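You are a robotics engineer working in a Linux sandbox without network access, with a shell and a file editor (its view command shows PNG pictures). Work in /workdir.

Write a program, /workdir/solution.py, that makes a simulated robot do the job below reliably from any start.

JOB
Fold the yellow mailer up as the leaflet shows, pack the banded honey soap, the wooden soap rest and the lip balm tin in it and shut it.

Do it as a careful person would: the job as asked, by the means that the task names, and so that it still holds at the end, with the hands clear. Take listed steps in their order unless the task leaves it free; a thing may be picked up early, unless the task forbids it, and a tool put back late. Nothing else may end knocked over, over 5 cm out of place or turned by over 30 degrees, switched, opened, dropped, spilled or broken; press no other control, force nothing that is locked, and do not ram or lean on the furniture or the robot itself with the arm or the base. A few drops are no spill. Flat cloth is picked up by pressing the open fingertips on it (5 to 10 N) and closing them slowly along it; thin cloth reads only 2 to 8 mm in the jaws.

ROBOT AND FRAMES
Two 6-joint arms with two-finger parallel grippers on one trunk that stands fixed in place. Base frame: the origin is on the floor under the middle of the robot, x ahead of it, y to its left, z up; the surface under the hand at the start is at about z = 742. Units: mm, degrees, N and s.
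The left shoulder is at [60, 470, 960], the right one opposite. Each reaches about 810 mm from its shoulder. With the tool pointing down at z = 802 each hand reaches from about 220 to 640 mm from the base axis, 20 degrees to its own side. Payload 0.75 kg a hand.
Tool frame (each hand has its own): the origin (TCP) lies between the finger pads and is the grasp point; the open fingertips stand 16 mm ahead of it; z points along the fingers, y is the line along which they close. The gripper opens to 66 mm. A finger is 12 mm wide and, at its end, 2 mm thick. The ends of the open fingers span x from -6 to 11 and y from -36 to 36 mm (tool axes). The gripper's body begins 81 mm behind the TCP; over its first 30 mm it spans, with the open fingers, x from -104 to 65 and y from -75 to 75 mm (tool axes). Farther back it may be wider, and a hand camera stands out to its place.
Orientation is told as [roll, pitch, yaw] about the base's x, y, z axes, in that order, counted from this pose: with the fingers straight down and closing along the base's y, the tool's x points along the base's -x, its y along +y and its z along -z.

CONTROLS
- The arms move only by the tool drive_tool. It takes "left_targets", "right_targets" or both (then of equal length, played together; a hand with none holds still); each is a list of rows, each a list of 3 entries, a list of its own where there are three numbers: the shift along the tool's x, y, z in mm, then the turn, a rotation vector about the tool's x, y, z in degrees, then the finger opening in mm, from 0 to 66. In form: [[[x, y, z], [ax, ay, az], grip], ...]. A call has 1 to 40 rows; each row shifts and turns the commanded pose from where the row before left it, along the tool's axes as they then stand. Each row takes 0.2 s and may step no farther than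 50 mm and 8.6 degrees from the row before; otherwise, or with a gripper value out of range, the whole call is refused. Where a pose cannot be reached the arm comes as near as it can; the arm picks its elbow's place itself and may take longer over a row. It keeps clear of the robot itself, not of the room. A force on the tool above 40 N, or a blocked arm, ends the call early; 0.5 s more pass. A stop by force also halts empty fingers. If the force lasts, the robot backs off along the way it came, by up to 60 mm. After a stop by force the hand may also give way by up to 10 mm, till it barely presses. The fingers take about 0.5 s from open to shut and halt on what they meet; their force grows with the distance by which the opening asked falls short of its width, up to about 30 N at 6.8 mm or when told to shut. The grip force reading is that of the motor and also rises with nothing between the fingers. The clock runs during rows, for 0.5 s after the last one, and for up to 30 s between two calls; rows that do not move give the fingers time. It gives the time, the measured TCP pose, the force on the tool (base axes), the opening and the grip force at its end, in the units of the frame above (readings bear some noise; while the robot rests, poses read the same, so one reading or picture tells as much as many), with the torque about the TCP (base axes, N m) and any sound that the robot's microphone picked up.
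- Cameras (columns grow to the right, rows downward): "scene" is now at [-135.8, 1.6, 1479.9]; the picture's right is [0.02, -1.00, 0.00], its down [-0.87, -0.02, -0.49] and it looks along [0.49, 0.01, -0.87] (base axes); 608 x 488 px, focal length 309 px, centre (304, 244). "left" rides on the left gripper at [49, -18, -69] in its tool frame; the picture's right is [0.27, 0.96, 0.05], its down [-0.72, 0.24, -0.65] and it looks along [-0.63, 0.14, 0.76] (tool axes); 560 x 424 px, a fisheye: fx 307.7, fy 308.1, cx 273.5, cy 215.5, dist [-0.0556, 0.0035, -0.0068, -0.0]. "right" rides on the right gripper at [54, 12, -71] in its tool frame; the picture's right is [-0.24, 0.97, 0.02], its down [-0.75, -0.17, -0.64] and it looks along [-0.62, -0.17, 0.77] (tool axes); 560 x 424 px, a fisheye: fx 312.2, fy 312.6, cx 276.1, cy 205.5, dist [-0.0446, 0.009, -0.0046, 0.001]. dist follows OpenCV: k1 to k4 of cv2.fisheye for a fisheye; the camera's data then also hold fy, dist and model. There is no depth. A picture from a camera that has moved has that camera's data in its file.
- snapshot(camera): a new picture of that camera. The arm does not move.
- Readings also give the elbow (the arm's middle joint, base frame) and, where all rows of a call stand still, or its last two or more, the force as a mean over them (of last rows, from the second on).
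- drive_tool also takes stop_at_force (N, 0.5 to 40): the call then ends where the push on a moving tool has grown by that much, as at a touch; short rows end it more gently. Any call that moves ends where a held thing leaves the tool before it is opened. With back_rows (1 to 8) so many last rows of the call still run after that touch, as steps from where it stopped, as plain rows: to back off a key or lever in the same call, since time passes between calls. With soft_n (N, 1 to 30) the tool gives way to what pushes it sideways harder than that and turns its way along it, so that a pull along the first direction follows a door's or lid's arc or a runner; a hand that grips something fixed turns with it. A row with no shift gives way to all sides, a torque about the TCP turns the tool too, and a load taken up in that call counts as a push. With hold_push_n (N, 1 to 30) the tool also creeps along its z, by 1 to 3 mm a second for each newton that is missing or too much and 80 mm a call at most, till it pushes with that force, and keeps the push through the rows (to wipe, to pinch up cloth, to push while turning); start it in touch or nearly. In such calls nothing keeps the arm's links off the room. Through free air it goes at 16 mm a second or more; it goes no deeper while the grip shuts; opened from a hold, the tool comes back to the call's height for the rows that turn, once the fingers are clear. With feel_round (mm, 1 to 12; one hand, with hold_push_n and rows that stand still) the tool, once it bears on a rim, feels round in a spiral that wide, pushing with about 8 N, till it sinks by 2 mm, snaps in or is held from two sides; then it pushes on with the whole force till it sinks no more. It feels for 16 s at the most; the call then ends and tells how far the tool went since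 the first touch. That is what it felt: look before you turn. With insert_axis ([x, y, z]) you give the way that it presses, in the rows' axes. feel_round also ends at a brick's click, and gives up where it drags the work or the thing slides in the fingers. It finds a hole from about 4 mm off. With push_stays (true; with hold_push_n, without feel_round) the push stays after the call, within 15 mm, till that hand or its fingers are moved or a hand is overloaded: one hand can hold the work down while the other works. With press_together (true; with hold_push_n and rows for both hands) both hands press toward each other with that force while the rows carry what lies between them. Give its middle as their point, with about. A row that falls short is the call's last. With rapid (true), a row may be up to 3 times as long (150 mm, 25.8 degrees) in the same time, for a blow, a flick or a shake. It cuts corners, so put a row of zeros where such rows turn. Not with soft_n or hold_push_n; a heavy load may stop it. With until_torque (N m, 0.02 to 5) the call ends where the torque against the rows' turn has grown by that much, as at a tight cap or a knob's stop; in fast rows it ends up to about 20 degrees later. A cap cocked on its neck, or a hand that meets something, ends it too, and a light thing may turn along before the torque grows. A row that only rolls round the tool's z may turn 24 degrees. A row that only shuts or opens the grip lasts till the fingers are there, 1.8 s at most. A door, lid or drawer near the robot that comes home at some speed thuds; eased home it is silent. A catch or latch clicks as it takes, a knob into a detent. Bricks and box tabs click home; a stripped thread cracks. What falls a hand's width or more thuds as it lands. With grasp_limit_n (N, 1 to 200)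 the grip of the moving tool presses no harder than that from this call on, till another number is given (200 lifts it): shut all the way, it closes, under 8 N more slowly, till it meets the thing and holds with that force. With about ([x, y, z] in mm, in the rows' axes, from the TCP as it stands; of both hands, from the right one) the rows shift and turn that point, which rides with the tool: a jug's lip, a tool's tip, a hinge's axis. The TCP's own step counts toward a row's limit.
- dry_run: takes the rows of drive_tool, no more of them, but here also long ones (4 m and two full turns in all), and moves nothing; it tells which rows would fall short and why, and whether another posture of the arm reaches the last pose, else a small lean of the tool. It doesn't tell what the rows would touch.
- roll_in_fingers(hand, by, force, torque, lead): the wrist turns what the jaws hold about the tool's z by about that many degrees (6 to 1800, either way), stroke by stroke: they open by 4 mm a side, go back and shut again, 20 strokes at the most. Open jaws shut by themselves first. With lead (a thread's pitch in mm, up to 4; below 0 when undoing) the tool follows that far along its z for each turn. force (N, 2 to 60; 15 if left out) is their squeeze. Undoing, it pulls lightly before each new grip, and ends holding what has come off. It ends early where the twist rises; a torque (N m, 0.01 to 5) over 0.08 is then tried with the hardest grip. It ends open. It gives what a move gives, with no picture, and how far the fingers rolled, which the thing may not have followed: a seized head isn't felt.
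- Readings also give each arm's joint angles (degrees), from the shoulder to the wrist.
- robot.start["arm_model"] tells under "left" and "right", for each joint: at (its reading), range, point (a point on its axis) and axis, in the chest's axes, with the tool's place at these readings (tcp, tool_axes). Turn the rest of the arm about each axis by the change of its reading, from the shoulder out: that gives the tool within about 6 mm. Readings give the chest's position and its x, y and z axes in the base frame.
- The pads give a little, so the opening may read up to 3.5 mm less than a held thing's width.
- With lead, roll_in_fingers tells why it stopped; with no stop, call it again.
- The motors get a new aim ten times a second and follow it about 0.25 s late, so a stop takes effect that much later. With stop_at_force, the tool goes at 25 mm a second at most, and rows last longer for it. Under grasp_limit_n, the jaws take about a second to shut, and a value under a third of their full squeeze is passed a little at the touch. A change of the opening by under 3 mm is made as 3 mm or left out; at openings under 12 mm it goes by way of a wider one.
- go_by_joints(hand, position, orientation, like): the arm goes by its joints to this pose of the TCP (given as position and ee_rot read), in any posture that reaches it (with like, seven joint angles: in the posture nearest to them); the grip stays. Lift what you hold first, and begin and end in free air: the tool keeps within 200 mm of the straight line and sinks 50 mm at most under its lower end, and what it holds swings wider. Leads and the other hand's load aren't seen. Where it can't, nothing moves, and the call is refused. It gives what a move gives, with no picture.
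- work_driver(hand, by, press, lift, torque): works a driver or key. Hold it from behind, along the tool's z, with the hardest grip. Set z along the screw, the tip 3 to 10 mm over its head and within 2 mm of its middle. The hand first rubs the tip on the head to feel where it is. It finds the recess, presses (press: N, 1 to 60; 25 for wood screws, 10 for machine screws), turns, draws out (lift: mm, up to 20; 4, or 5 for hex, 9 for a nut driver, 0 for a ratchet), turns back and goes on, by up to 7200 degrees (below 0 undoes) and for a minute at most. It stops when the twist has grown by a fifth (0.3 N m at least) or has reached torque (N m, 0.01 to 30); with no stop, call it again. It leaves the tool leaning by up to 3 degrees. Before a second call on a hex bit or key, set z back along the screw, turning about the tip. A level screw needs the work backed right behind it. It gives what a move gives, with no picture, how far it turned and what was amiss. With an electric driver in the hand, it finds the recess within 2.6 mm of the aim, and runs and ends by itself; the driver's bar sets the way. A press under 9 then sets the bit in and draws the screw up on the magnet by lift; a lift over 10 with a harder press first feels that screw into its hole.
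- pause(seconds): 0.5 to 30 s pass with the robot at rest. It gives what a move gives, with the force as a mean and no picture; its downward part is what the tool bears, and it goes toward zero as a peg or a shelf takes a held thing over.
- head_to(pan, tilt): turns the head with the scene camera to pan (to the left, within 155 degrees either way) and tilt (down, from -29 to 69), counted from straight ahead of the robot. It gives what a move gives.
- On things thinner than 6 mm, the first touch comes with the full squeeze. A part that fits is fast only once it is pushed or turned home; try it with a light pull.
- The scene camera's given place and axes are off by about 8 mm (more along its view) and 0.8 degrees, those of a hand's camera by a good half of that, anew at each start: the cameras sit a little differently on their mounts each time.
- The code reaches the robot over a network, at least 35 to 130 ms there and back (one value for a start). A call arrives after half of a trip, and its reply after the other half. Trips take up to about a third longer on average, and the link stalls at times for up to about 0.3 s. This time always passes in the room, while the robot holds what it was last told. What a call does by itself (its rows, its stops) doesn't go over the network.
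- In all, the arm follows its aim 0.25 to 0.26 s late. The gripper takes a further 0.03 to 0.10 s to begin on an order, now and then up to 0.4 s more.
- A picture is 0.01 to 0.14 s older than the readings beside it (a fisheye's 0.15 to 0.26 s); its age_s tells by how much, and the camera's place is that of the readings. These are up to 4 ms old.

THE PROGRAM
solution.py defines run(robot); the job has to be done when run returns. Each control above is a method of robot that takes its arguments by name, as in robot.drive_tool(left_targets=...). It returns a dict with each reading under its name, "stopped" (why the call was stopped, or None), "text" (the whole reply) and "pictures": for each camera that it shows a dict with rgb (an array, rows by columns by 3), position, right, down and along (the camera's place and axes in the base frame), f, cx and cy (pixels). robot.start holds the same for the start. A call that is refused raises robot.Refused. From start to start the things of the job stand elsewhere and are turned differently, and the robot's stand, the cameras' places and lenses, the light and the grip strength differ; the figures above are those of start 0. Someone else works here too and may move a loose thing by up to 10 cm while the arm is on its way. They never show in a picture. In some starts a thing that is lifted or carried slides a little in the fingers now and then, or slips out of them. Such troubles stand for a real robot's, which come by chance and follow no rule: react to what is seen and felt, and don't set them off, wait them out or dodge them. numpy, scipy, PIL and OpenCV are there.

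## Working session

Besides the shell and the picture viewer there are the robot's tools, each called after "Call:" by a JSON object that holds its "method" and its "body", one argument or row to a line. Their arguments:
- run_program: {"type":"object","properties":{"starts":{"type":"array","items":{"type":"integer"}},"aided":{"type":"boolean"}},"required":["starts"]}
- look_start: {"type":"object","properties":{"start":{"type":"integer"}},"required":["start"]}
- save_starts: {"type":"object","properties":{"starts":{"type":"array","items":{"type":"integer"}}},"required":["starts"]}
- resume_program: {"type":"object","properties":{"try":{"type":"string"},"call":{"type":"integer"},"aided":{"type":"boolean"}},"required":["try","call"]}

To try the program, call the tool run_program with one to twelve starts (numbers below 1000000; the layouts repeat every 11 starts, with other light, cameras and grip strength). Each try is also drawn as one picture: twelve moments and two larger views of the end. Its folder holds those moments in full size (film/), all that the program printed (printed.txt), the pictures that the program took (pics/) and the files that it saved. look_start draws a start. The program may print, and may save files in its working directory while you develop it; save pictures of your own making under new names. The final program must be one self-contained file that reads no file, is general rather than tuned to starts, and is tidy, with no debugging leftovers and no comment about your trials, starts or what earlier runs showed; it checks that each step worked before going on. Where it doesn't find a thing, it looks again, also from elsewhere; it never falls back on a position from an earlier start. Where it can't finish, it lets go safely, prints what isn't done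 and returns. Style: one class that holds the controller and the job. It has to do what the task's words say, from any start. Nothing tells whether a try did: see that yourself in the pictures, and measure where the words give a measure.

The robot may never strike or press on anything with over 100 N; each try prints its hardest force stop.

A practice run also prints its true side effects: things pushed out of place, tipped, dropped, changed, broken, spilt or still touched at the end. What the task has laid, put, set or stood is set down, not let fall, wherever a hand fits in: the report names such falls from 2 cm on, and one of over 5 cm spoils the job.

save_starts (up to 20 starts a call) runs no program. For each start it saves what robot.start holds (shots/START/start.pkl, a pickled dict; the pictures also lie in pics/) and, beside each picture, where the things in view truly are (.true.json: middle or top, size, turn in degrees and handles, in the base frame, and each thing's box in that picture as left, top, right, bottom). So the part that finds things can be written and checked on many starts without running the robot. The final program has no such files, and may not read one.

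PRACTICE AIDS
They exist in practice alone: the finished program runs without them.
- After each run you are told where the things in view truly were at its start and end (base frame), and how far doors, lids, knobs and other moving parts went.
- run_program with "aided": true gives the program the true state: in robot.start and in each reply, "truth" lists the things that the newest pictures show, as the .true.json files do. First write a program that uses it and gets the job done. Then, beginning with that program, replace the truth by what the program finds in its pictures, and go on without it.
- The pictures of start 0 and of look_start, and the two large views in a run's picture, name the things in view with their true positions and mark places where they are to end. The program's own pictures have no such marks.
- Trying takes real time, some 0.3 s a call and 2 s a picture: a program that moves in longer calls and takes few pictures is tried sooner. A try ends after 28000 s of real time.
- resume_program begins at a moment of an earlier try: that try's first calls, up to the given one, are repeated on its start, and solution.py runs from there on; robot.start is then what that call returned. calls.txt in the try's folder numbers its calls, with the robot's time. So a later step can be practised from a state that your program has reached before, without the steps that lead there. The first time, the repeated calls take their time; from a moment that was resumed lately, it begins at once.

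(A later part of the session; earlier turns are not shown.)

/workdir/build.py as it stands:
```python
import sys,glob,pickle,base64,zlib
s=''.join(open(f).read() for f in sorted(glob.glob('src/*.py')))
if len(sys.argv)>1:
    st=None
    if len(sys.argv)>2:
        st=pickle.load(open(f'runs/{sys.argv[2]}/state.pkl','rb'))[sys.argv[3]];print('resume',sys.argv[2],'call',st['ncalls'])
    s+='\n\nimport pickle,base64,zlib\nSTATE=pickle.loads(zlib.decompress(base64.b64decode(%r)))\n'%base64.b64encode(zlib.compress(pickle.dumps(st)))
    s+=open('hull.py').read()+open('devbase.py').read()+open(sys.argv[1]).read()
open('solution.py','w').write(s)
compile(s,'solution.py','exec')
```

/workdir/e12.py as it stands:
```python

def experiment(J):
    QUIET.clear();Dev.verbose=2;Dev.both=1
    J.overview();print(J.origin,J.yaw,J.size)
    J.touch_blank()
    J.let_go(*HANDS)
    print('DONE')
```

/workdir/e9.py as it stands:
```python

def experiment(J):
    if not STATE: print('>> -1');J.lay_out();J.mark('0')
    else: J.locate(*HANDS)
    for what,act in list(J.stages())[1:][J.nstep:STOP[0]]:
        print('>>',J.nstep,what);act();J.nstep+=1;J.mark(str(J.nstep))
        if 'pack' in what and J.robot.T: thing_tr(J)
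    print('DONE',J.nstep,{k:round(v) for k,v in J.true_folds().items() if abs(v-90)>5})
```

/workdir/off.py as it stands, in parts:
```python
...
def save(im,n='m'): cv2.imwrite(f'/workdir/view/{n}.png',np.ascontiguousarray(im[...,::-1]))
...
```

```bash
cd /workdir && cat devbase.py
```

```text
import time,copy
np.set_printoptions(precision=1,suppress=True,linewidth=200)
DEVTRIES=4;STOP=[99];LOG=[];PICS=[];QUIET=['let_go','feel_card','park','aside','views_of_blank','unhand']
class Spy:
    def __init__(s,robot): s.r=robot;s.start=robot.start;s.Refused=robot.Refused;s.n=STATE['ncalls'] if STATE else 0;s.T={};s.fresh=set();s.eat(robot.start)
    def eat(s,r):
        for t in r.get('truth') or []: n=t['name'].replace('yellow mailer ','');s.T[n]=t;s.fresh.add(n)
    def __getattr__(s,k):
        def f(**kw):
            r=getattr(s.r,k)(**kw);s.n+=1;s.eat(r)
            ex=[l for l in r['text'].replace('; the commanded pose is now the measured one','').split('\n') if not l.startswith(('left_','right_','time','chest','head','left joints','right joints','taken','stops so far'))]
            if ex and k!='dry_run': print('  !!',s.n,k,ex)
            return r
        return f
class Dev(MailerJob):
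    def __init__(s,robot):
        spy=Spy(robot)
        if STATE:
            MailerJob.__init__(s,spy);s.__dict__.update({k:v for k,v in STATE.items() if k!='ncalls'});s.robot=spy
        else: MailerJob.__init__(s,spy)
        s.states={};s.views=[]
    def mark(s,name):
        s.states[name]=dict(copy.deepcopy({k:v for k,v in s.__dict__.items() if k not in('robot','states','views')}),ncalls=s.robot.n)
        s.states[name]['reading']={k:v for k,v in s.reading.items() if k not in('pictures','truth')}
        pickle.dump(s.states,open('state.pkl','wb'));print('== mark',name,'call',s.robot.n,'t',s.reading['time'])
    def look(s,c):
        v=MailerJob.look(s,c)
        s.views.append(dict({k:x for k,x in v.items() if not(isinstance(x,np.ndarray) and x.ndim>=2 and x.size>999 and k!='rgb')},n=s.robot.n,truth=copy.deepcopy(s.robot.T),state={k:copy.deepcopy(x) for k,x in s.__dict__.items() if k in('origin','yaw','size','zero','mount','folds')}))
        return v
    def true_pose(s):
        m=s.robot.T['yellow mailer'];return np.array(m['centre']),m['yaw']+90
    def true_frame(s):
        c,y=s.true_pose()
        if not hasattr(s,'toff'): s.toff=(s.origin-c,s.yaw-y)
        return c+s.toff[0],y+s.toff[1]
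    def true_folds(s): return {n:t['now'] for n,t in s.robot.T.items() if n in CREASES}
    def sync(s):
        o,s.yaw=s.true_frame();s.origin=np.r_[o[:2],s.origin[2]];s.folds.update(s.true_folds())
    def near(s,h):
        if not hasattr(s,'toff'): return ''
        keep=s.origin,s.yaw;s.origin,s.yaw=s.true_frame()
        r=near(s,h,*s.tip(h),s.reading[h+'_grip_width'],s.true_folds(),3);s.origin,s.yaw=keep;return r
    def je(s,h):
        q=s.read_joints(h);Jp=s.jacobian(h,q);R=s.forward(h,q)[1]
        ax=np.array([to_rotvec(s.forward(h,q+d)[1]@R.T) for d in np.eye(6)])
        tau=Jp.T@np.array(s.reading[h+'_wrist_force'])/1000+ax@(np.array(s.reading[h+'_moment'])-np.cross(R@TIP/1000,s.reading[h+'_wrist_force']))
        print('      je',np.array2string(s.command[h]-q-s.sag[h],precision=2),'tau',np.array2string(-tau,precision=2))
    def note(s,tag): s.tr(tag,getattr(s,'last',HANDS))
    verbose=1;both=0
    def move_both(s,st,step=30.,free=False,**o):
        import sys
        f=sys._getframe(1)
        while f.f_code.co_name in('move',): f=f.f_back
        try: MailerJob.move_both(s,st,step,free,**o)
        except Hindered: s.tr('HINDERED '+f.f_code.co_name);print('   apart',apart(s,*[(*s.tip(h),s.grip[h]) for h in HANDS]));raise
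        if Dev.verbose and (not free or Dev.verbose>1 or max(np.linalg.norm(s.miss(h)) for h in st)>7) and f.f_code.co_name not in QUIET: s.tr(f.f_code.co_name[-9:],HANDS if Dev.both else list(st))
    nstep=0
    def locate(s,*hands,worked=()):
        r=MailerJob.locate(s,*hands,worked=worked)
        for v in s.views[-1-len(hands):]: v.update(truth=copy.deepcopy(s.robot.T),toff=getattr(s,'toff',None),group=s.robot.n,step=s.nstep,worked=worked,loose=set(s.loose))
        ab=lambda n:''.join(w[0] for w in n.split()) if n!='lid' else n
        o=f'{s.robot.n} loc a{s.agreed:.2f} {s.origin[0]:.0f},{s.origin[1]:.0f},{s.yaw:.0f} '+' '.join(f'{ab(n)}{s.folds[n]:.0f}' for n in CREASES if n in worked or n in s.loose)
        if hasattr(s,'toff'):
            c,y=s.true_frame();e=np.r_[(s.origin-c)[:2],2*(s.yaw-y)];tf=s.true_folds()
            x=(f' {e}' if np.abs(e).max()>3 else '')+''.join(f' {ab(n)}{s.folds[n]:.0f}/{tf[n]:.0f}' for n in tf if abs(s.folds[n]-tf[n])>(4 if n in CREASES[:3] else 18))
            if x: o+=' VERR'+x
        print(o);return r
    def survey(s):
        MailerJob.survey(s);s.__dict__.pop('toff',None)
        if s.robot.T: s.true_frame()
        print('SURVEY',s.origin,round(s.yaw),s.size,s.robot.T and s.toff[0])
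    def adjust(s,v,m): r=MailerJob.adjust(s,v,m);print('adjust',len(v),round(r,2));return r
    def pinpoint(s,h,t):
        r=MailerJob.pinpoint(s,h,t);o=f"{s.robot.n} pin {r['name'][-4:]} {t['score']:.2f}>{r['score']:.2f} {r['place']} y{r['yaw']:.0f} w{r['size'][1]:.0f}"
        if hasattr(s,'toff'): u=true_thing(s,r['name']);o+=f" err{r['place']-u['place']} y{(r['yaw']-u['yaw']+90)%180-90:.0f} w{u['size'][1]}"
        print(o);return r
    def step(s,what,act,done,**k):
        n=[0]
        def a():
            n[0]+=1
            if n[0]>1: print('RETRY',what)
            if n[0]>DEVTRIES: raise Unfinished('dev stop')
            try: act()
            except Hindered as e: print(s.robot.n,'HINDERED:',e);raise
        MailerJob.step(s,what,a,done,**k)
    def send(s,plans,**o):
        r=MailerJob.send(s,plans,**o);s.last=list(plans)
        for h in plans:
            LOG.append((h,s.command[h],s.aim[h],s.read_joints(h),s.reading[h+'_wrist_force'],s.reading[h+'_moment'],s.drag[h],s.push[h]))
            if np.abs(s.read_joints(h)-s.command[h])[3:].max()>8: print('  WRIST',s.robot.n,h,s.read_joints(h)[3:],s.command[h][3:])
        return r
    def dump(s): pickle.dump(s.views,open('views.pkl','wb'));pickle.dump(LOG,open('log.pkl','wb'))
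    def tr(s,tag='',hands=HANDS):
        T=s.robot.T;ab=lambda n:''.join(w[0] for w in n.split()) if n!='lid' else n
        out=f'{s.robot.n} {tag}:'
        for h in hands:
            out+=f" {h[0].upper()}{s.in_mailer(s.tip(h)[0]).round().astype(int)} m{(s.miss(h)@turn(2,s.yaw)).round().astype(int)} F{(np.array(s.reading[h+'_wrist_force'])@turn(2,s.yaw)).round().astype(int)} g{s.reading[h+'_grip_width']:.0f}:{s.reading[h+'_finger_force']:.0f} <{s.near(h)}>"
        m=T.get('yellow mailer')
        if m and hasattr(s,'toff'):
            o,y=s.true_frame();out+=' '
            if np.abs(s.in_mailer(o)).max()>1.6 or abs(y-s.yaw)>.9 or m['tilt']: out+=f"box{s.in_mailer(o).round().astype(int)} y{y-s.yaw:.0f} t{m['tilt']} "
        last=Dev.__dict__.get('lastf',{})
        ch={n:t['now'] for n,t in sorted(T.items()) if 'now' in t and abs(t['now']-last.get(n,0))>1.5};Dev.lastf={**last,**ch}
        print(out+' '.join(f"{ab(n)}={x:.0f}" for n,x in ch.items()))
        s.robot.fresh=set()
def run(robot):
    J=Dev(robot)
    try: experiment(J)
    except Exception as e:
        import traceback;print('EXC',repr(e),[(f.name,f.line[:50]) for f in traceback.extract_tb(e.__traceback__)[1:]][-4:])
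    finally: J.dump();print('.'+' '*2600)
def true_thing(J,n):
    t=J.robot.T[n];return dict(place=(np.array(t['centre'])+J.toff[0])[:2],yaw=t['yaw']+J.toff[1],size=t['size'],round='tin' in n)
def thing_tr(J):
    o,y=J.true_frame()
    for n in ('banded honey soap','wooden soap rest','lip balm tin'):
        t=J.robot.T.get(n)
        if t: print('  ',n[-4:],((np.array(t['centre'])+J.toff[0]-o)@turn(2,y)).round(),t['yaw']-round(y),t.get('tilt'),end='')
    print()
```

```bash
cd /workdir && cat > probe.py <<'EOF'
import numpy as np
from PIL import Image
def run(robot):
    T={};ims=[]
    for c in ('scene','left','right'):
        r=robot.snapshot(camera=c)
        for t in r.get('truth') or []: T[t['name'].replace('yellow mailer ','')]=t
        im=r['pictures'][c]['rgb']
        if c=='scene': im=np.array(Image.fromarray(im[130:300,200:424]).resize((560,424),Image.LANCZOS))
        ims.append(im)
    Image.fromarray(np.hstack(ims)).save('probe.png')
    s=robot.start
    for h in ('left','right'): print(h,s[h+'_position'],s[h+'_ee_rot'],s[h+'_wrist_force'],s[h+'_grip_width'],s[h+'_finger_force'])
    m=T.get('yellow mailer');print(m and (m['centre'],m['yaw'],m['tilt']))
    print({n:round(t['now']) for n,t in T.items() if 'now' in t})
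EOF
cp probe.py solution.py
```

```text
(no output)
```

Call:
{"method": "resume_program", "body": {
  "try": "096_start162",
  "call": 304,
  "aided": true
}}

```text
start 162: the program ran to its end; ended at 726 s after 3 calls; force stops 0; side effects: gift right back ear is still touched; gift left side is still touched; gift left inner is still touched; picture: runs/097_start162/film.png
truly, at the start (base frame, mm): yellow mailer middle [359.0, 61.0, 737.0], turned -83.0 degrees; banded honey soap middle [392.0, 392.0, 746.0], turned 99.0 degrees; yellow mailer inside top [363.0, 61.0, 739.0], turned -83.0 degrees; wooden soap rest middle [529.0, -192.0, 744.0], turned -116.0 degrees; lip balm tin middle [343.0, -193.0, 745.0], turned -103.0 degrees; yellow mailer right inner wall middle [381.0, -124.0, 737.0], turned to 0.0 degrees (shut 90.0, open 0.0); yellow mailer right wall top middle [377.0, -94.0, 737.0], turned to 0.0 degrees (shut 90.0, open 0.0); yellow mailer right outer wall middle [374.0, -63.0, 737.0], turned to -0.0 degrees (shut 90.0, open 0.0); yellow mailer left outer wall middle [345.0, 184.0, 737.0], turned to -0.0 degrees (shut 90.0, open 0.0); yellow mailer left back ear middle [426.0, 186.0, 737.0], turned to 0.0 degrees (shut 90.0, open 0.0); yellow mailer left wall top middle [341.0, 215.0, 737.0], turned to 0.0 degrees (shut 90.0, open 0.0); yellow mailer left inner wall middle [337.0, 246.0, 737.0], turned to 0.0 degrees (shut 90.0, open 0.0); yellow mailer right back ear middle [453.0, -46.0, 737.0], turned to 0.0 degrees (shut 90.0, open 0.0); yellow mailer right front ear middle [292.0, -65.0, 737.0], turned to -0.0 degrees (shut 90.0, open 0.0); yellow mailer left front ear middle [265.0, 167.0, 737.0], turned to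 -0.0 degrees (shut 90.0, open 0.0); yellow mailer back wall middle [441.0, 70.0, 737.0], turned to -0.0 degrees (shut 90.0, open 0.0)
truly, at the end (base frame, mm): yellow mailer middle [393.0, 2.0, 738.0], turned -92.0 degrees; banded honey soap middle [392.0, 392.0, 746.0], turned 99.0 degrees; yellow mailer inside top [397.0, 2.0, 740.0], turned -92.0 degrees; wooden soap rest middle [549.0, -214.0, 744.0], turned 1.0 degrees; lip balm tin middle [341.0, -299.0, 745.0], turned -64.0 degrees; yellow mailer right back ear middle [419.0, -94.0, 763.0], turned to 86.5 degrees (shut 90.0, open 0.0); yellow mailer left outer wall middle [398.0, 98.0, 768.0], turned to 90.1 degrees (shut 90.0, open 0.0); yellow mailer left inner wall middle [397.0, 91.0, 770.0], turned to 111.4 degrees (shut 90.0, open 0.0); yellow mailer right outer wall middle [388.0, -117.0, 754.0], turned to 38.7 degrees (shut 90.0, open 0.0); yellow mailer left wall top middle [397.0, 94.0, 796.0], turned to 68.6 degrees (shut 90.0, open 0.0); yellow mailer right wall top middle [387.0, -141.0, 774.0], turned to 1.3 degrees (shut 90.0, open 0.0); yellow mailer right front ear middle [358.0, -89.0, 764.0], turned to 91.9 degrees (shut 90.0, open 0.0); yellow mailer left back ear middle [428.0, 93.0, 766.0], turned to 89.6 degrees (shut 90.0, open 0.0); yellow mailer right inner wall middle [386.0, -164.0, 794.0], turned to 1.3 degrees (shut 90.0, open 0.0); yellow mailer right lid wing middle [442.0, -107.0, 846.0], turned to 0.1 degrees (shut 90.0, open 0.0); yellow mailer front wall middle [338.0, 4.0, 766.0], turned to 88.2 degrees (shut 90.0, open 0.0)
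truly, parts that move: yellow mailer right inner wall turns from 90 (shut) to 0 (open) degrees: 0 at the start, 0 to 4.9 on the way, 1.3 at the end; yellow mailer right wall top turns from 90 (shut) to 0 (open) degrees: 0 at the start, 0 to 5.8 on the way, 1.3 at the end; yellow mailer right outer wall turns from 90 (shut) to 0 (open) degrees: -0 at the start, -1.3 to 89.6 on the way, 38.7 at the end; yellow mailer left outer wall turns from 90 (shut) to 0 (open) degrees: -0 at the start, -1.8 to 90.6 on the way, 90.1 at the end; yellow mailer left back ear turns from 90 (shut) to 0 (open) degrees: 0 at the start, -0.1 to 172 on the way, 89.6 at the end; yellow mailer left wall top turns from 90 (shut) to 0 (open) degrees: 0 at the start, 0 to 73.4 on the way, 68.6 at the end; yellow mailer left inner wall turns from 90 (shut) to 0 (open) degrees: 0 at the start, 0 to 111.4 on the way, 111.4 at the end; yellow mailer right back ear turns from 90 (shut) to 0 (open) degrees: 0 at the start, 0 to 172 on the way, 86.5 at the end
left [375.0, 93.7, 758.7] [-0.6, 9.7, -175.7] [-1.9, 1.5, -0.8] 9.9 3.2
right [400.6, -86.5, 780.6] [-2.8, 25.1, 179.0] [0.5, 1.6, 1.4] 2.1 24.3
([393.0, 2.0, 738.0], -92.0, 1)
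{'left front ear': 90, 'right back ear': 86, 'left outer wall': 90, 'left inner wall': 111, 'right outer wall': 39, 'left wall top': 69, 'right wall top': 1, 'right front ear': 92, 'left back ear': 90, 'right inner wall': 1, 'right lid wing': 0, 'front wall': 88}
```

```bash
cd /workdir && python3 build.py && ls runs/097_start162
```

```text
calls.txt
film
film.png
pics
printed.txt
probe.png
solution.py
```

View /workdir/runs/097_start162/probe.png

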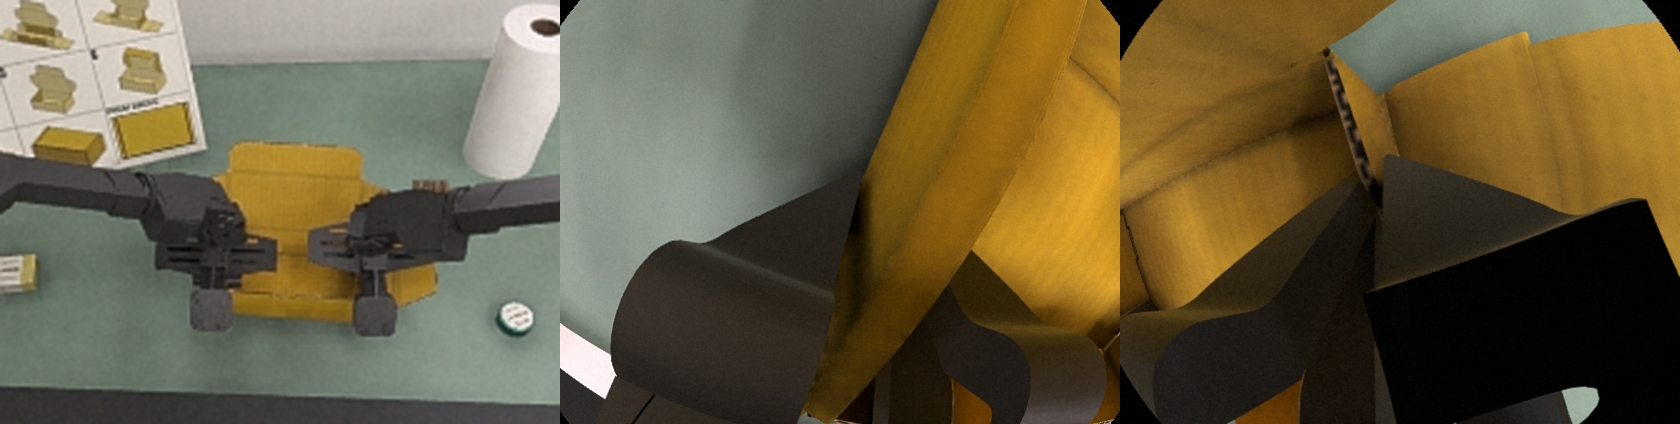

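```bash
cd /workdir && cp probe.py solution.py
```

```text
(no output)
```

Call:
{"method": "resume_program", "body": {
  "try": "096_start162",
  "call": 305,
  "aided": true
}}

```text
start 162: the program ran to its end; ended at 729 s after 3 calls; force stops 0; side effects: gift left side is still touched; gift left inner is still touched; gift front is still touched; picture: runs/098_start162/film.png
truly, at the start (base frame, mm): yellow mailer middle [359.0, 61.0, 737.0], turned -83.0 degrees; banded honey soap middle [392.0, 392.0, 746.0], turned 99.0 degrees; yellow mailer inside top [363.0, 61.0, 739.0], turned -83.0 degrees; wooden soap rest middle [529.0, -192.0, 744.0], turned -116.0 degrees; lip balm tin middle [343.0, -193.0, 745.0], turned -103.0 degrees; yellow mailer right inner wall middle [381.0, -124.0, 737.0], turned to 0.0 degrees (shut 90.0, open 0.0); yellow mailer right wall top middle [377.0, -94.0, 737.0], turned to 0.0 degrees (shut 90.0, open 0.0); yellow mailer right outer wall middle [374.0, -63.0, 737.0], turned to -0.0 degrees (shut 90.0, open 0.0); yellow mailer left outer wall middle [345.0, 184.0, 737.0], turned to -0.0 degrees (shut 90.0, open 0.0); yellow mailer left back ear middle [426.0, 186.0, 737.0], turned to 0.0 degrees (shut 90.0, open 0.0); yellow mailer left wall top middle [341.0, 215.0, 737.0], turned to 0.0 degrees (shut 90.0, open 0.0); yellow mailer left inner wall middle [337.0, 246.0, 737.0], turned to 0.0 degrees (shut 90.0, open 0.0); yellow mailer right back ear middle [453.0, -46.0, 737.0], turned to 0.0 degrees (shut 90.0, open 0.0); yellow mailer right front ear middle [292.0, -65.0, 737.0], turned to -0.0 degrees (shut 90.0, open 0.0); yellow mailer left front ear middle [265.0, 167.0, 737.0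], turned to -0.0 degrees (shut 90.0, open 0.0); yellow mailer back wall middle [441.0, 70.0, 737.0], turned to -0.0 degrees (shut 90.0, open 0.0)
truly, at the end (base frame, mm): yellow mailer middle [393.0, 12.0, 806.0], turned -94.0 degrees; banded honey soap middle [392.0, 392.0, 746.0], turned 99.0 degrees; yellow mailer inside top [397.0, 12.0, 806.0], turned -94.0 degrees; wooden soap rest middle [549.0, -214.0, 744.0], turned 1.0 degrees; lip balm tin middle [341.0, -299.0, 745.0], turned -64.0 degrees; yellow mailer left inner wall middle [405.0, 87.0, 850.0], turned to 100.4 degrees (shut 90.0, open 0.0); yellow mailer left outer wall middle [404.0, 109.0, 839.0], turned to 86.0 degrees (shut 90.0, open 0.0); yellow mailer right back ear middle [424.0, -86.0, 821.0], turned to 86.1 degrees (shut 90.0, open 0.0); yellow mailer right outer wall middle [389.0, -107.0, 814.0], turned to 35.7 degrees (shut 90.0, open 0.0); yellow mailer left wall top middle [410.0, 106.0, 869.0], turned to 42.8 degrees (shut 90.0, open 0.0); yellow mailer right wall top middle [390.0, -134.0, 831.0], turned to 0.9 degrees (shut 90.0, open 0.0); yellow mailer right front ear middle [361.0, -80.0, 833.0], turned to 91.7 degrees (shut 90.0, open 0.0); yellow mailer left back ear middle [436.0, 102.0, 833.0], turned to 89.0 degrees (shut 90.0, open 0.0); yellow mailer right inner wall middle [392.0, -160.0, 847.0], turned to 1.0 degrees (shut 90.0, open 0.0); yellow mailer right lid wing middle [466.0, -104.0, 895.0], turned to 0.1 degrees (shut 90.0, open 0.0); yellow mailer front wall middle [343.0, 13.0, 843.0], turned to 87.2 degrees (shut 90.0, open 0.0)
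truly, parts that move: yellow mailer right inner wall turns from 90 (shut) to 0 (open) degrees: 0 at the start, 0 to 1.3 on the way, 1 at the end; yellow mailer right wall top turns from 90 (shut) to 0 (open) degrees: 0 at the start, 0 to 1.3 on the way, 0.9 at the end; yellow mailer right outer wall turns from 90 (shut) to 0 (open) degrees: -0 at the start, -0 to 38.7 on the way, 35.7 at the end; yellow mailer left outer wall turns from 90 (shut) to 0 (open) degrees: -0 at the start, -0 to 90.1 on the way, 86 at the end; yellow mailer left back ear turns from 90 (shut) to 0 (open) degrees: 0 at the start, 0 to 89.6 on the way, 89 at the end; yellow mailer left wall top turns from 90 (shut) to 0 (open) degrees: 0 at the start, 0 to 68.6 on the way, 42.8 at the end; yellow mailer left inner wall turns from 90 (shut) to 0 (open) degrees: 0 at the start, 0 to 111.4 on the way, 100.4 at the end; yellow mailer right back ear turns from 90 (shut) to 0 (open) degrees: 0 at the start, 0 to 86.5 on the way, 86.1 at the end
left [378.7, 89.7, 838.7] [0.0, 10.0, -175.1] [-0.2, -0.6, -2.3] 40.1 4.1
right [402.6, -89.6, 854.2] [-1.7, 24.8, 179.4] [-0.4, -0.1, -1.6] 40.1 0.1
([393.0, 12.0, 806.0], -94.0, 11)
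{'left inner wall': 100, 'left outer wall': 86, 'right back ear': 86, 'right outer wall': 36, 'left wall top': 43, 'right wall top': 1, 'right front ear': 92, 'left back ear': 89, 'right inner wall': 1, 'right lid wing': 0, 'front wall': 87}
```

```bash
cd /workdir && python3 build.py && python3 - <<'EOF'
import glob,re
# number of strokes in lock_side in unaided runs: count consecutive ~4.4 s drive_tool calls
import collections
C=collections.Counter()
for d in sorted(glob.glob('runs/0[7-9]*_start1*')):
    try: L=[l.split() for l in open(d+'/calls.txt')]
    except: continue
    t=[float(l[1]) for l in L];k=[l[3] for l in L]
    out=[]
    i=0
    while i<len(L):
        j=i
        while j<len(L) and k[j]=='drive_tool': j+=1
        if j-i>=9 and i>0:
            dt=[round(t[x]-t[x-1],1) for x in range(i,j)]
            if 1.5<dt[2]<2.6 and 2.3<dt[3]<3.3 and 2.8<dt[4]<3.9: out.append(j-i-8)
        i=j+1
    print(d[5:],int(d.split('start')[1])%11,out,end=' | ')
    C.update(out)
print(C)
EOF
```

```text
072_start101 2 [4, 6] | 072_start102 3 [2] | 072_start103 4 [5, 5] | 072_start104 5 [3] | 072_start105 6 [3] | 073_start106 7 [3] | 073_start107 8 [7] | 073_start108 9 [3] | 073_start109 10 [3] | 073_start110 0 [3] | 074_start111 1 [3] | 074_start112 2 [3] | 074_start113 3 [4] | 074_start114 4 [3, 3] | 074_start115 5 [5] | 074_start116 6 [3] | 075_start117 7 [] | 075_start118 8 [1] | 075_start119 9 [5, 5] | 075_start120 10 [3, 3] | 075_start121 0 [4] | 075_start122 1 [3] | 075_start123 2 [] | 075_start124 3 [3, 4] | 075_start125 4 [5] | 075_start126 5 [] | 075_start127 6 [] | 081_start1004 3 [] | 081_start1055 10 [3, 3] | 081_start120 10 [] | 081_start127 6 [3, 4] | 082_start128 7 [3, 2] | 082_start129 8 [4] | 082_start130 9 [] | 082_start131 10 [] | 082_start132 0 [1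] | 082_start133 1 [] | 082_start134 2 [] | 082_start135 3 [] | 082_start136 4 [4] | 082_start137 5 [] | 082_start138 6 [] | 083_start112 2 [] | 083_start130 9 [] | 083_start131 10 [] | 084_start128 7 [] | 084_start132 0 [] | 084_start134 2 [] | 084_start137 5 [] | 085_start130 9 [] | 085_start131 10 [] | 085_start134 2 [] | 085_start137 5 [] | 086_start130 9 [] | 086_start137 5 [1, 3] | 087_start139 7 [3] | 087_start140 8 [3] | 087_start141 9 [2, 5] | 087_start142 10 [3, 3] | 087_start143 0 [3, 5] | 087_start144 1 [4] | 087_start145 2 [] | 087_start146 3 [3] | 087_start147 4 [3] | 087_start148 5 [] | 087_start149 6 [1] | 088_start139 7 [6, 5] | 088_start149 6 [] | 090_start127 6 [3, 4] | 090_start139 7 [2] | 090_start149 6 [3] | 091_start150 7 [3] | 091_start151 8 [3, 3] | 091_start152 9 [3] | 091_start153 10 [3] | 091_start154 0 [5] | 091_start155 1 [3] | 091_start156 2 [3] | 091_start157 3 [9] | 091_start158 4 [3, 5] | 091_start159 5 [3, 3] | 091_start160 6 [3, 3] | 092_start151 8 [3, 3] | 093_start151 8 [3, 3] | 094_start151 8 [4] | 095_start151 8 [4] | 096_start161 7 [5] | 096_start162 8 [5] | 096_start163 9 [] | 096_start164 10 [] | 096_start165 0 [2] | 096_start166 1 [] | 096_start167 2 [7] | 096_start168 3 [5, 3] | 096_start169 4 [5, 3] | 096_start170 5 [4] | 096_start171 6 [4] | 097_start162 8 [3] | 098_start162 8 [4] | Counter({3: 48, 5: 15, 4: 14, 2: 5, 1: 4, 6: 2, 7: 2, 9: 1})
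```

```bash
cd /workdir && (cat e9.py; echo "STOP[0]=10") > e12.py && python3 build.py e12.py && for d in runs/07[01]* runs/08[3-6]* runs/088* runs/09[02]*; do n=$(./s ${d#runs/} 8 8 | grep -c lock_side); m=$(./s ${d#runs/} 9 9 | grep -c lock_side); [ $n -gt 0 ] && echo -n "${d#runs/}:$((n-2)),$((m-2)) "; done
```

```text
071_start40:4,3 071_start42:2,3 071_start43:1,2 071_start44:1,1 071_start45:1,3 086_start130:2,3 086_start137:1,1 088_start139:4,1 090_start127:1,2 090_start139:2,3 090_start149:1,2 
```

Call:
{"method": "run_program", "body": {
  "starts": [162],
  "aided": true
}}

```text
start 162: the program ran to its end; ended at 863 s after 365 calls; force stops 0; side effects: none; picture: runs/099_start162/film.png
truly, at the start (base frame, mm): yellow mailer middle [359.0, 61.0, 737.0], turned -83.0 degrees; banded honey soap middle [392.0, 392.0, 746.0], turned 99.0 degrees; yellow mailer inside top [363.0, 61.0, 739.0], turned -83.0 degrees; wooden soap rest middle [529.0, -192.0, 744.0], turned -116.0 degrees; lip balm tin middle [343.0, -193.0, 745.0], turned -103.0 degrees; yellow mailer right inner wall middle [381.0, -124.0, 737.0], turned to 0.0 degrees (shut 90.0, open 0.0); yellow mailer right wall top middle [377.0, -94.0, 737.0], turned to 0.0 degrees (shut 90.0, open 0.0); yellow mailer right outer wall middle [374.0, -63.0, 737.0], turned to -0.0 degrees (shut 90.0, open 0.0); yellow mailer left outer wall middle [345.0, 184.0, 737.0], turned to -0.0 degrees (shut 90.0, open 0.0); yellow mailer left back ear middle [426.0, 186.0, 737.0], turned to 0.0 degrees (shut 90.0, open 0.0); yellow mailer left wall top middle [341.0, 215.0, 737.0], turned to 0.0 degrees (shut 90.0, open 0.0); yellow mailer left inner wall middle [337.0, 246.0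, 737.0], turned to 0.0 degrees (shut 90.0, open 0.0); yellow mailer right back ear middle [453.0, -46.0, 737.0], turned to 0.0 degrees (shut 90.0, open 0.0); yellow mailer right front ear middle [292.0, -65.0, 737.0], turned to -0.0 degrees (shut 90.0, open 0.0); yellow mailer left front ear middle [265.0, 167.0, 737.0], turned to -0.0 degrees (shut 90.0, open 0.0); yellow mailer back wall middle [441.0, 70.0, 737.0], turned to -0.0 degrees (shut 90.0, open 0.0)
truly, at the end (base frame, mm): yellow mailer middle [377.0, -3.0, 737.0], turned -92.0 degrees; banded honey soap middle [392.0, 392.0, 746.0], turned 99.0 degrees; yellow mailer inside top [381.0, -3.0, 739.0], turned -92.0 degrees; wooden soap rest middle [553.0, -212.0, 744.0], turned 1.0 degrees; lip balm tin middle [341.0, -298.0, 745.0], turned -63.0 degrees; yellow mailer right lid wing middle [428.0, -110.0, 846.0], turned to 0.2 degrees (shut 90.0, open 0.0); yellow mailer left lid wing middle [434.0, 101.0, 846.0], turned to 0.0 degrees (shut 90.0, open 0.0); yellow mailer right wall top middle [374.0, -96.0, 793.0], turned to 89.5 degrees (shut 90.0, open 0.0); yellow mailer left wall top middle [380.0, 91.0, 793.0], turned to 93.6 degrees (shut 90.0, open 0.0); yellow mailer left front ear middle [349.0, 91.0, 764.0], turned to 89.5 degrees (shut 90.0, open 0.0); yellow mailer left outer wall middle [380.0, 94.0, 765.0], turned to 89.5 degrees (shut 90.0, open 0.0); yellow mailer right outer wall middle [374.0, -100.0, 765.0], turned to 89.5 degrees (shut 90.0, open 0.0); yellow mailer left inner wall middle [379.0, 87.0, 765.0], turned to 85.6 degrees (shut 90.0, open 0.0); yellow mailer right inner wall middle [374.0, -92.0, 766.0], turned to 89.7 degrees (shut 90.0, open 0.0); yellow mailer tuck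 flap middle [431.0, -4.0, 923.0], turned to -0.0 degrees (shut 90.0, open 0.0); yellow mailer lid middle [431.0, -4.0, 846.0], turned to -0.7 degrees (shut 90.0, open 0.0)
truly, parts that move: yellow mailer right inner wall turns from 90 (shut) to 0 (open) degrees: 0 at the start, 0 to 109.1 on the way, 89.7 at the end; yellow mailer right wall top turns from 90 (shut) to 0 (open) degrees: 0 at the start, 0 to 98.3 on the way, 89.5 at the end; yellow mailer right outer wall turns from 90 (shut) to 0 (open) degrees: -0 at the start, -0.4 to 90.6 on the way, 89.5 at the end; yellow mailer left outer wall turns from 90 (shut) to 0 (open) degrees: -0 at the start, -2 to 90.5 on the way, 89.5 at the end; yellow mailer left back ear turns from 90 (shut) to 0 (open) degrees: 0 at the start, -0.1 to 172 on the way, 89.5 at the end; yellow mailer left wall top turns from 90 (shut) to 0 (open) degrees: 0 at the start, 0 to 98.6 on the way, 93.6 at the end; yellow mailer left inner wall turns from 90 (shut) to 0 (open) degrees: 0 at the start, 0 to 100.4 on the way, 85.6 at the end; yellow mailer right back ear turns from 90 (shut) to 0 (open) degrees: 0 at the start, 0 to 172 on the way, 89.5 at the end
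```

```bash
cd /workdir && python3 build.py && ./s 099_start162 8 9 200; grep -E "SURVEY|mark [89]" runs/099_start162/printed.txt
```

```text
>> 8 lock the left side
313 back_wall: R[24 -100 24] m[0 -6 -6] F[2 4 0] g2:24 <fp0/rbe -1,fm0/rbe 0> box[-1 -5 0] y-1 bw=91 rbe=88
315 loc a0.72 381,-8,0 fw89 bw90 low44 lwt3 row47 rwt1
317 roll_side: L[-1 110 69] m[5 6 -1] F[-3 5 3] g65:0 <fp0/liw 0> box[3 -3 0] liw=11 low=90 lwt=48
318 roll_side: L[0 96 48] m[5 2 2] F[0 3 3] g66:0 <fp0/liw 0> box[3 -3 0] lwt=99
319 roll_side: L[-4 82 13] m[2 1 0] F[-1 -1 1] g34:1 <fp0/liw 1,fm0/low 1> box[2 0 0] liw=54
 !! 320 drive_tool ['stopped in row 11 (left hand): the held thing left the tool']
 !! 322 drive_tool ['heard: click, click']
322 lock_side: L[-6 96 12] m[0 2 -2] F[2 -4 -2] g10:1 <fp0/liw 1,fm0/lfe 3,fm0/low 0,fm42/lwt 3> box[0 3 0] y-1 lbe=90 lfe=90 liw=100 lwt=80 rbe=87
323 lock_side: L[-13 100 12] m[-7 6 -8] F[1 -4 2] g10:1 <fp0/liw 0,fm0/low 0,fm48/lwt 3> box[-3 6 0] y-1 row=41
324 lock_side: L[-9 98 12] m[-3 4 -4] F[-1 1 0] g10:0 <fp0/liw 1,fm0/lfe 2,fm0/low 0,fm42/lwt 2> box[-1 5 0] y-1 
329 loc a0.87 379,-4,-1 fw88 bw90 low88 row42 rwt0
331 _wall_top: L[-11 90 59] m[1 0 0] F[1 -1 16] g0:17 <fp0/low 2,fp0/lwt 0,fp0/liw 1,fm0/low 1,fm0/lwt 0,fm0/liw 1> liw=86 lwt=95
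336 loc a0.83 379,-4,-1 fw88 bw90 low88 row43 rwt0
>> 9 lock the right side
338 ront_wall: L[-56 47 28] m[-1 0 -4] F[0 0 6] g2:24 <fp0/fw 0,fm0/fw -1> 
339 ront_wall: L[-57 47 28] m[-1 0 -4] F[1 -2 10] g2:24 <fp0/fw 0,fm0/fw -1> box[0 1 1] y1 t1 
341 loc a0.63 379,-1,-1 fw88 bw90 row41 rwt1
343 roll_side: R[-3 -109 71] m[2 -5 0] F[-2 -5 3] g65:0 <fm0/riw 0> box[4 5 0] y2 rbe=92 riw=11 row=91 rwt=44
344 roll_side: R[-2 -96 49] m[4 -1 2] F[0 -2 3] g66:0 <fm0/riw 0> box[4 5 0] y2 rwt=98
345 roll_side: R[-6 -79 15] m[0 2 2] F[0 2 3] g36:0 <fp0/row 2,fm0/riw 1> box[4 4 0] y2 rfe=91 riw=52 row=89
 !! 346 drive_tool ['stopped in row 11 (right hand): the held thing left the tool']
348 lock_side: R[-8 -91 16] m[-2 4 2] F[1 5 0] g10:1 <fp0/rfe 2,fp0/row -1,fp39/rwt 2,fm0/riw 0> box[1 2 0] y1 rbe=90 rfe=90 riw=109 rwt=69
349 lock_side: R[-16 -96 15] m[-10 -2 -5] F[2 6 1] g11:2 <fp0/row 1,fm0/riw 0> box[-2 -2 0] y-1 riw=106 rwt=74
350 lock_side: R[-16 -96 14] m[-10 -2 -6] F[-1 3 2] g10:2 <fp0/rfe 2,fp0/row -1,fp42/rwt 2,fm0/riw 0> box[-2 -3 1] y-1 t1 riw=103 rwt=78
351 lock_side: R[-17 -96 12] m[-11 -2 -9] F[1 3 2] g10:2 <fp0/rfe 3,fp0/row 0,fp45/rwt 3,fm0/riw 0> box[-3 -3 1] y-1 riw=101 rwt=79
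 !! 352 drive_tool ['heard: click, click']
352 lock_side: R[-20 -98 10] m[-14 -4 -14] F[2 6 2] g11:3 <fp0/row 1,fp45/rwt 3,fm0/riw 0> box[-5 -4 0] y-2 
353 lock_side: R[-14 -96 9] m[-8 -2 -7] F[-2 0 1] g10:1 <fp0/rfe 3,fp0/row 0,fp48/rwt 3,fm0/riw 0> box[-3 -3 1] y-1 t1 
358 loc a0.89 375,-3,-2 fw91 bw90 row88
360 _wall_top: R[-12 -90 59] m[0 0 0] F[0 1 16] g0:19 <fp0/row 1,fp0/rwt 0,fp0/riw 0,fm0/row 2,fm0/rwt 0,fm0/riw 1> riw=90 rwt=91
365 loc a0.89 375,-4,-2 fw90 bw90 row88
DONE 10 {'left lid wing': 0, 'lid': -1, 'tuck flap': 0, 'right lid wing': 0}
. 
SURVEY [357.8  59.8 734.8] 7 [194.2 109.5  56. ] [-1.2 -1.2 -2.2]
SURVEY [380.3   0.1 735.1] 1 [194.2 109.4  55.9] [-1.7 -0.9 -1.9]
== mark 8 call 311 t 727.1
== mark 9 call 336 t 785.3
```

```bash
cd /workdir && cp probe.py solution.py
```

```text
(no output)
```

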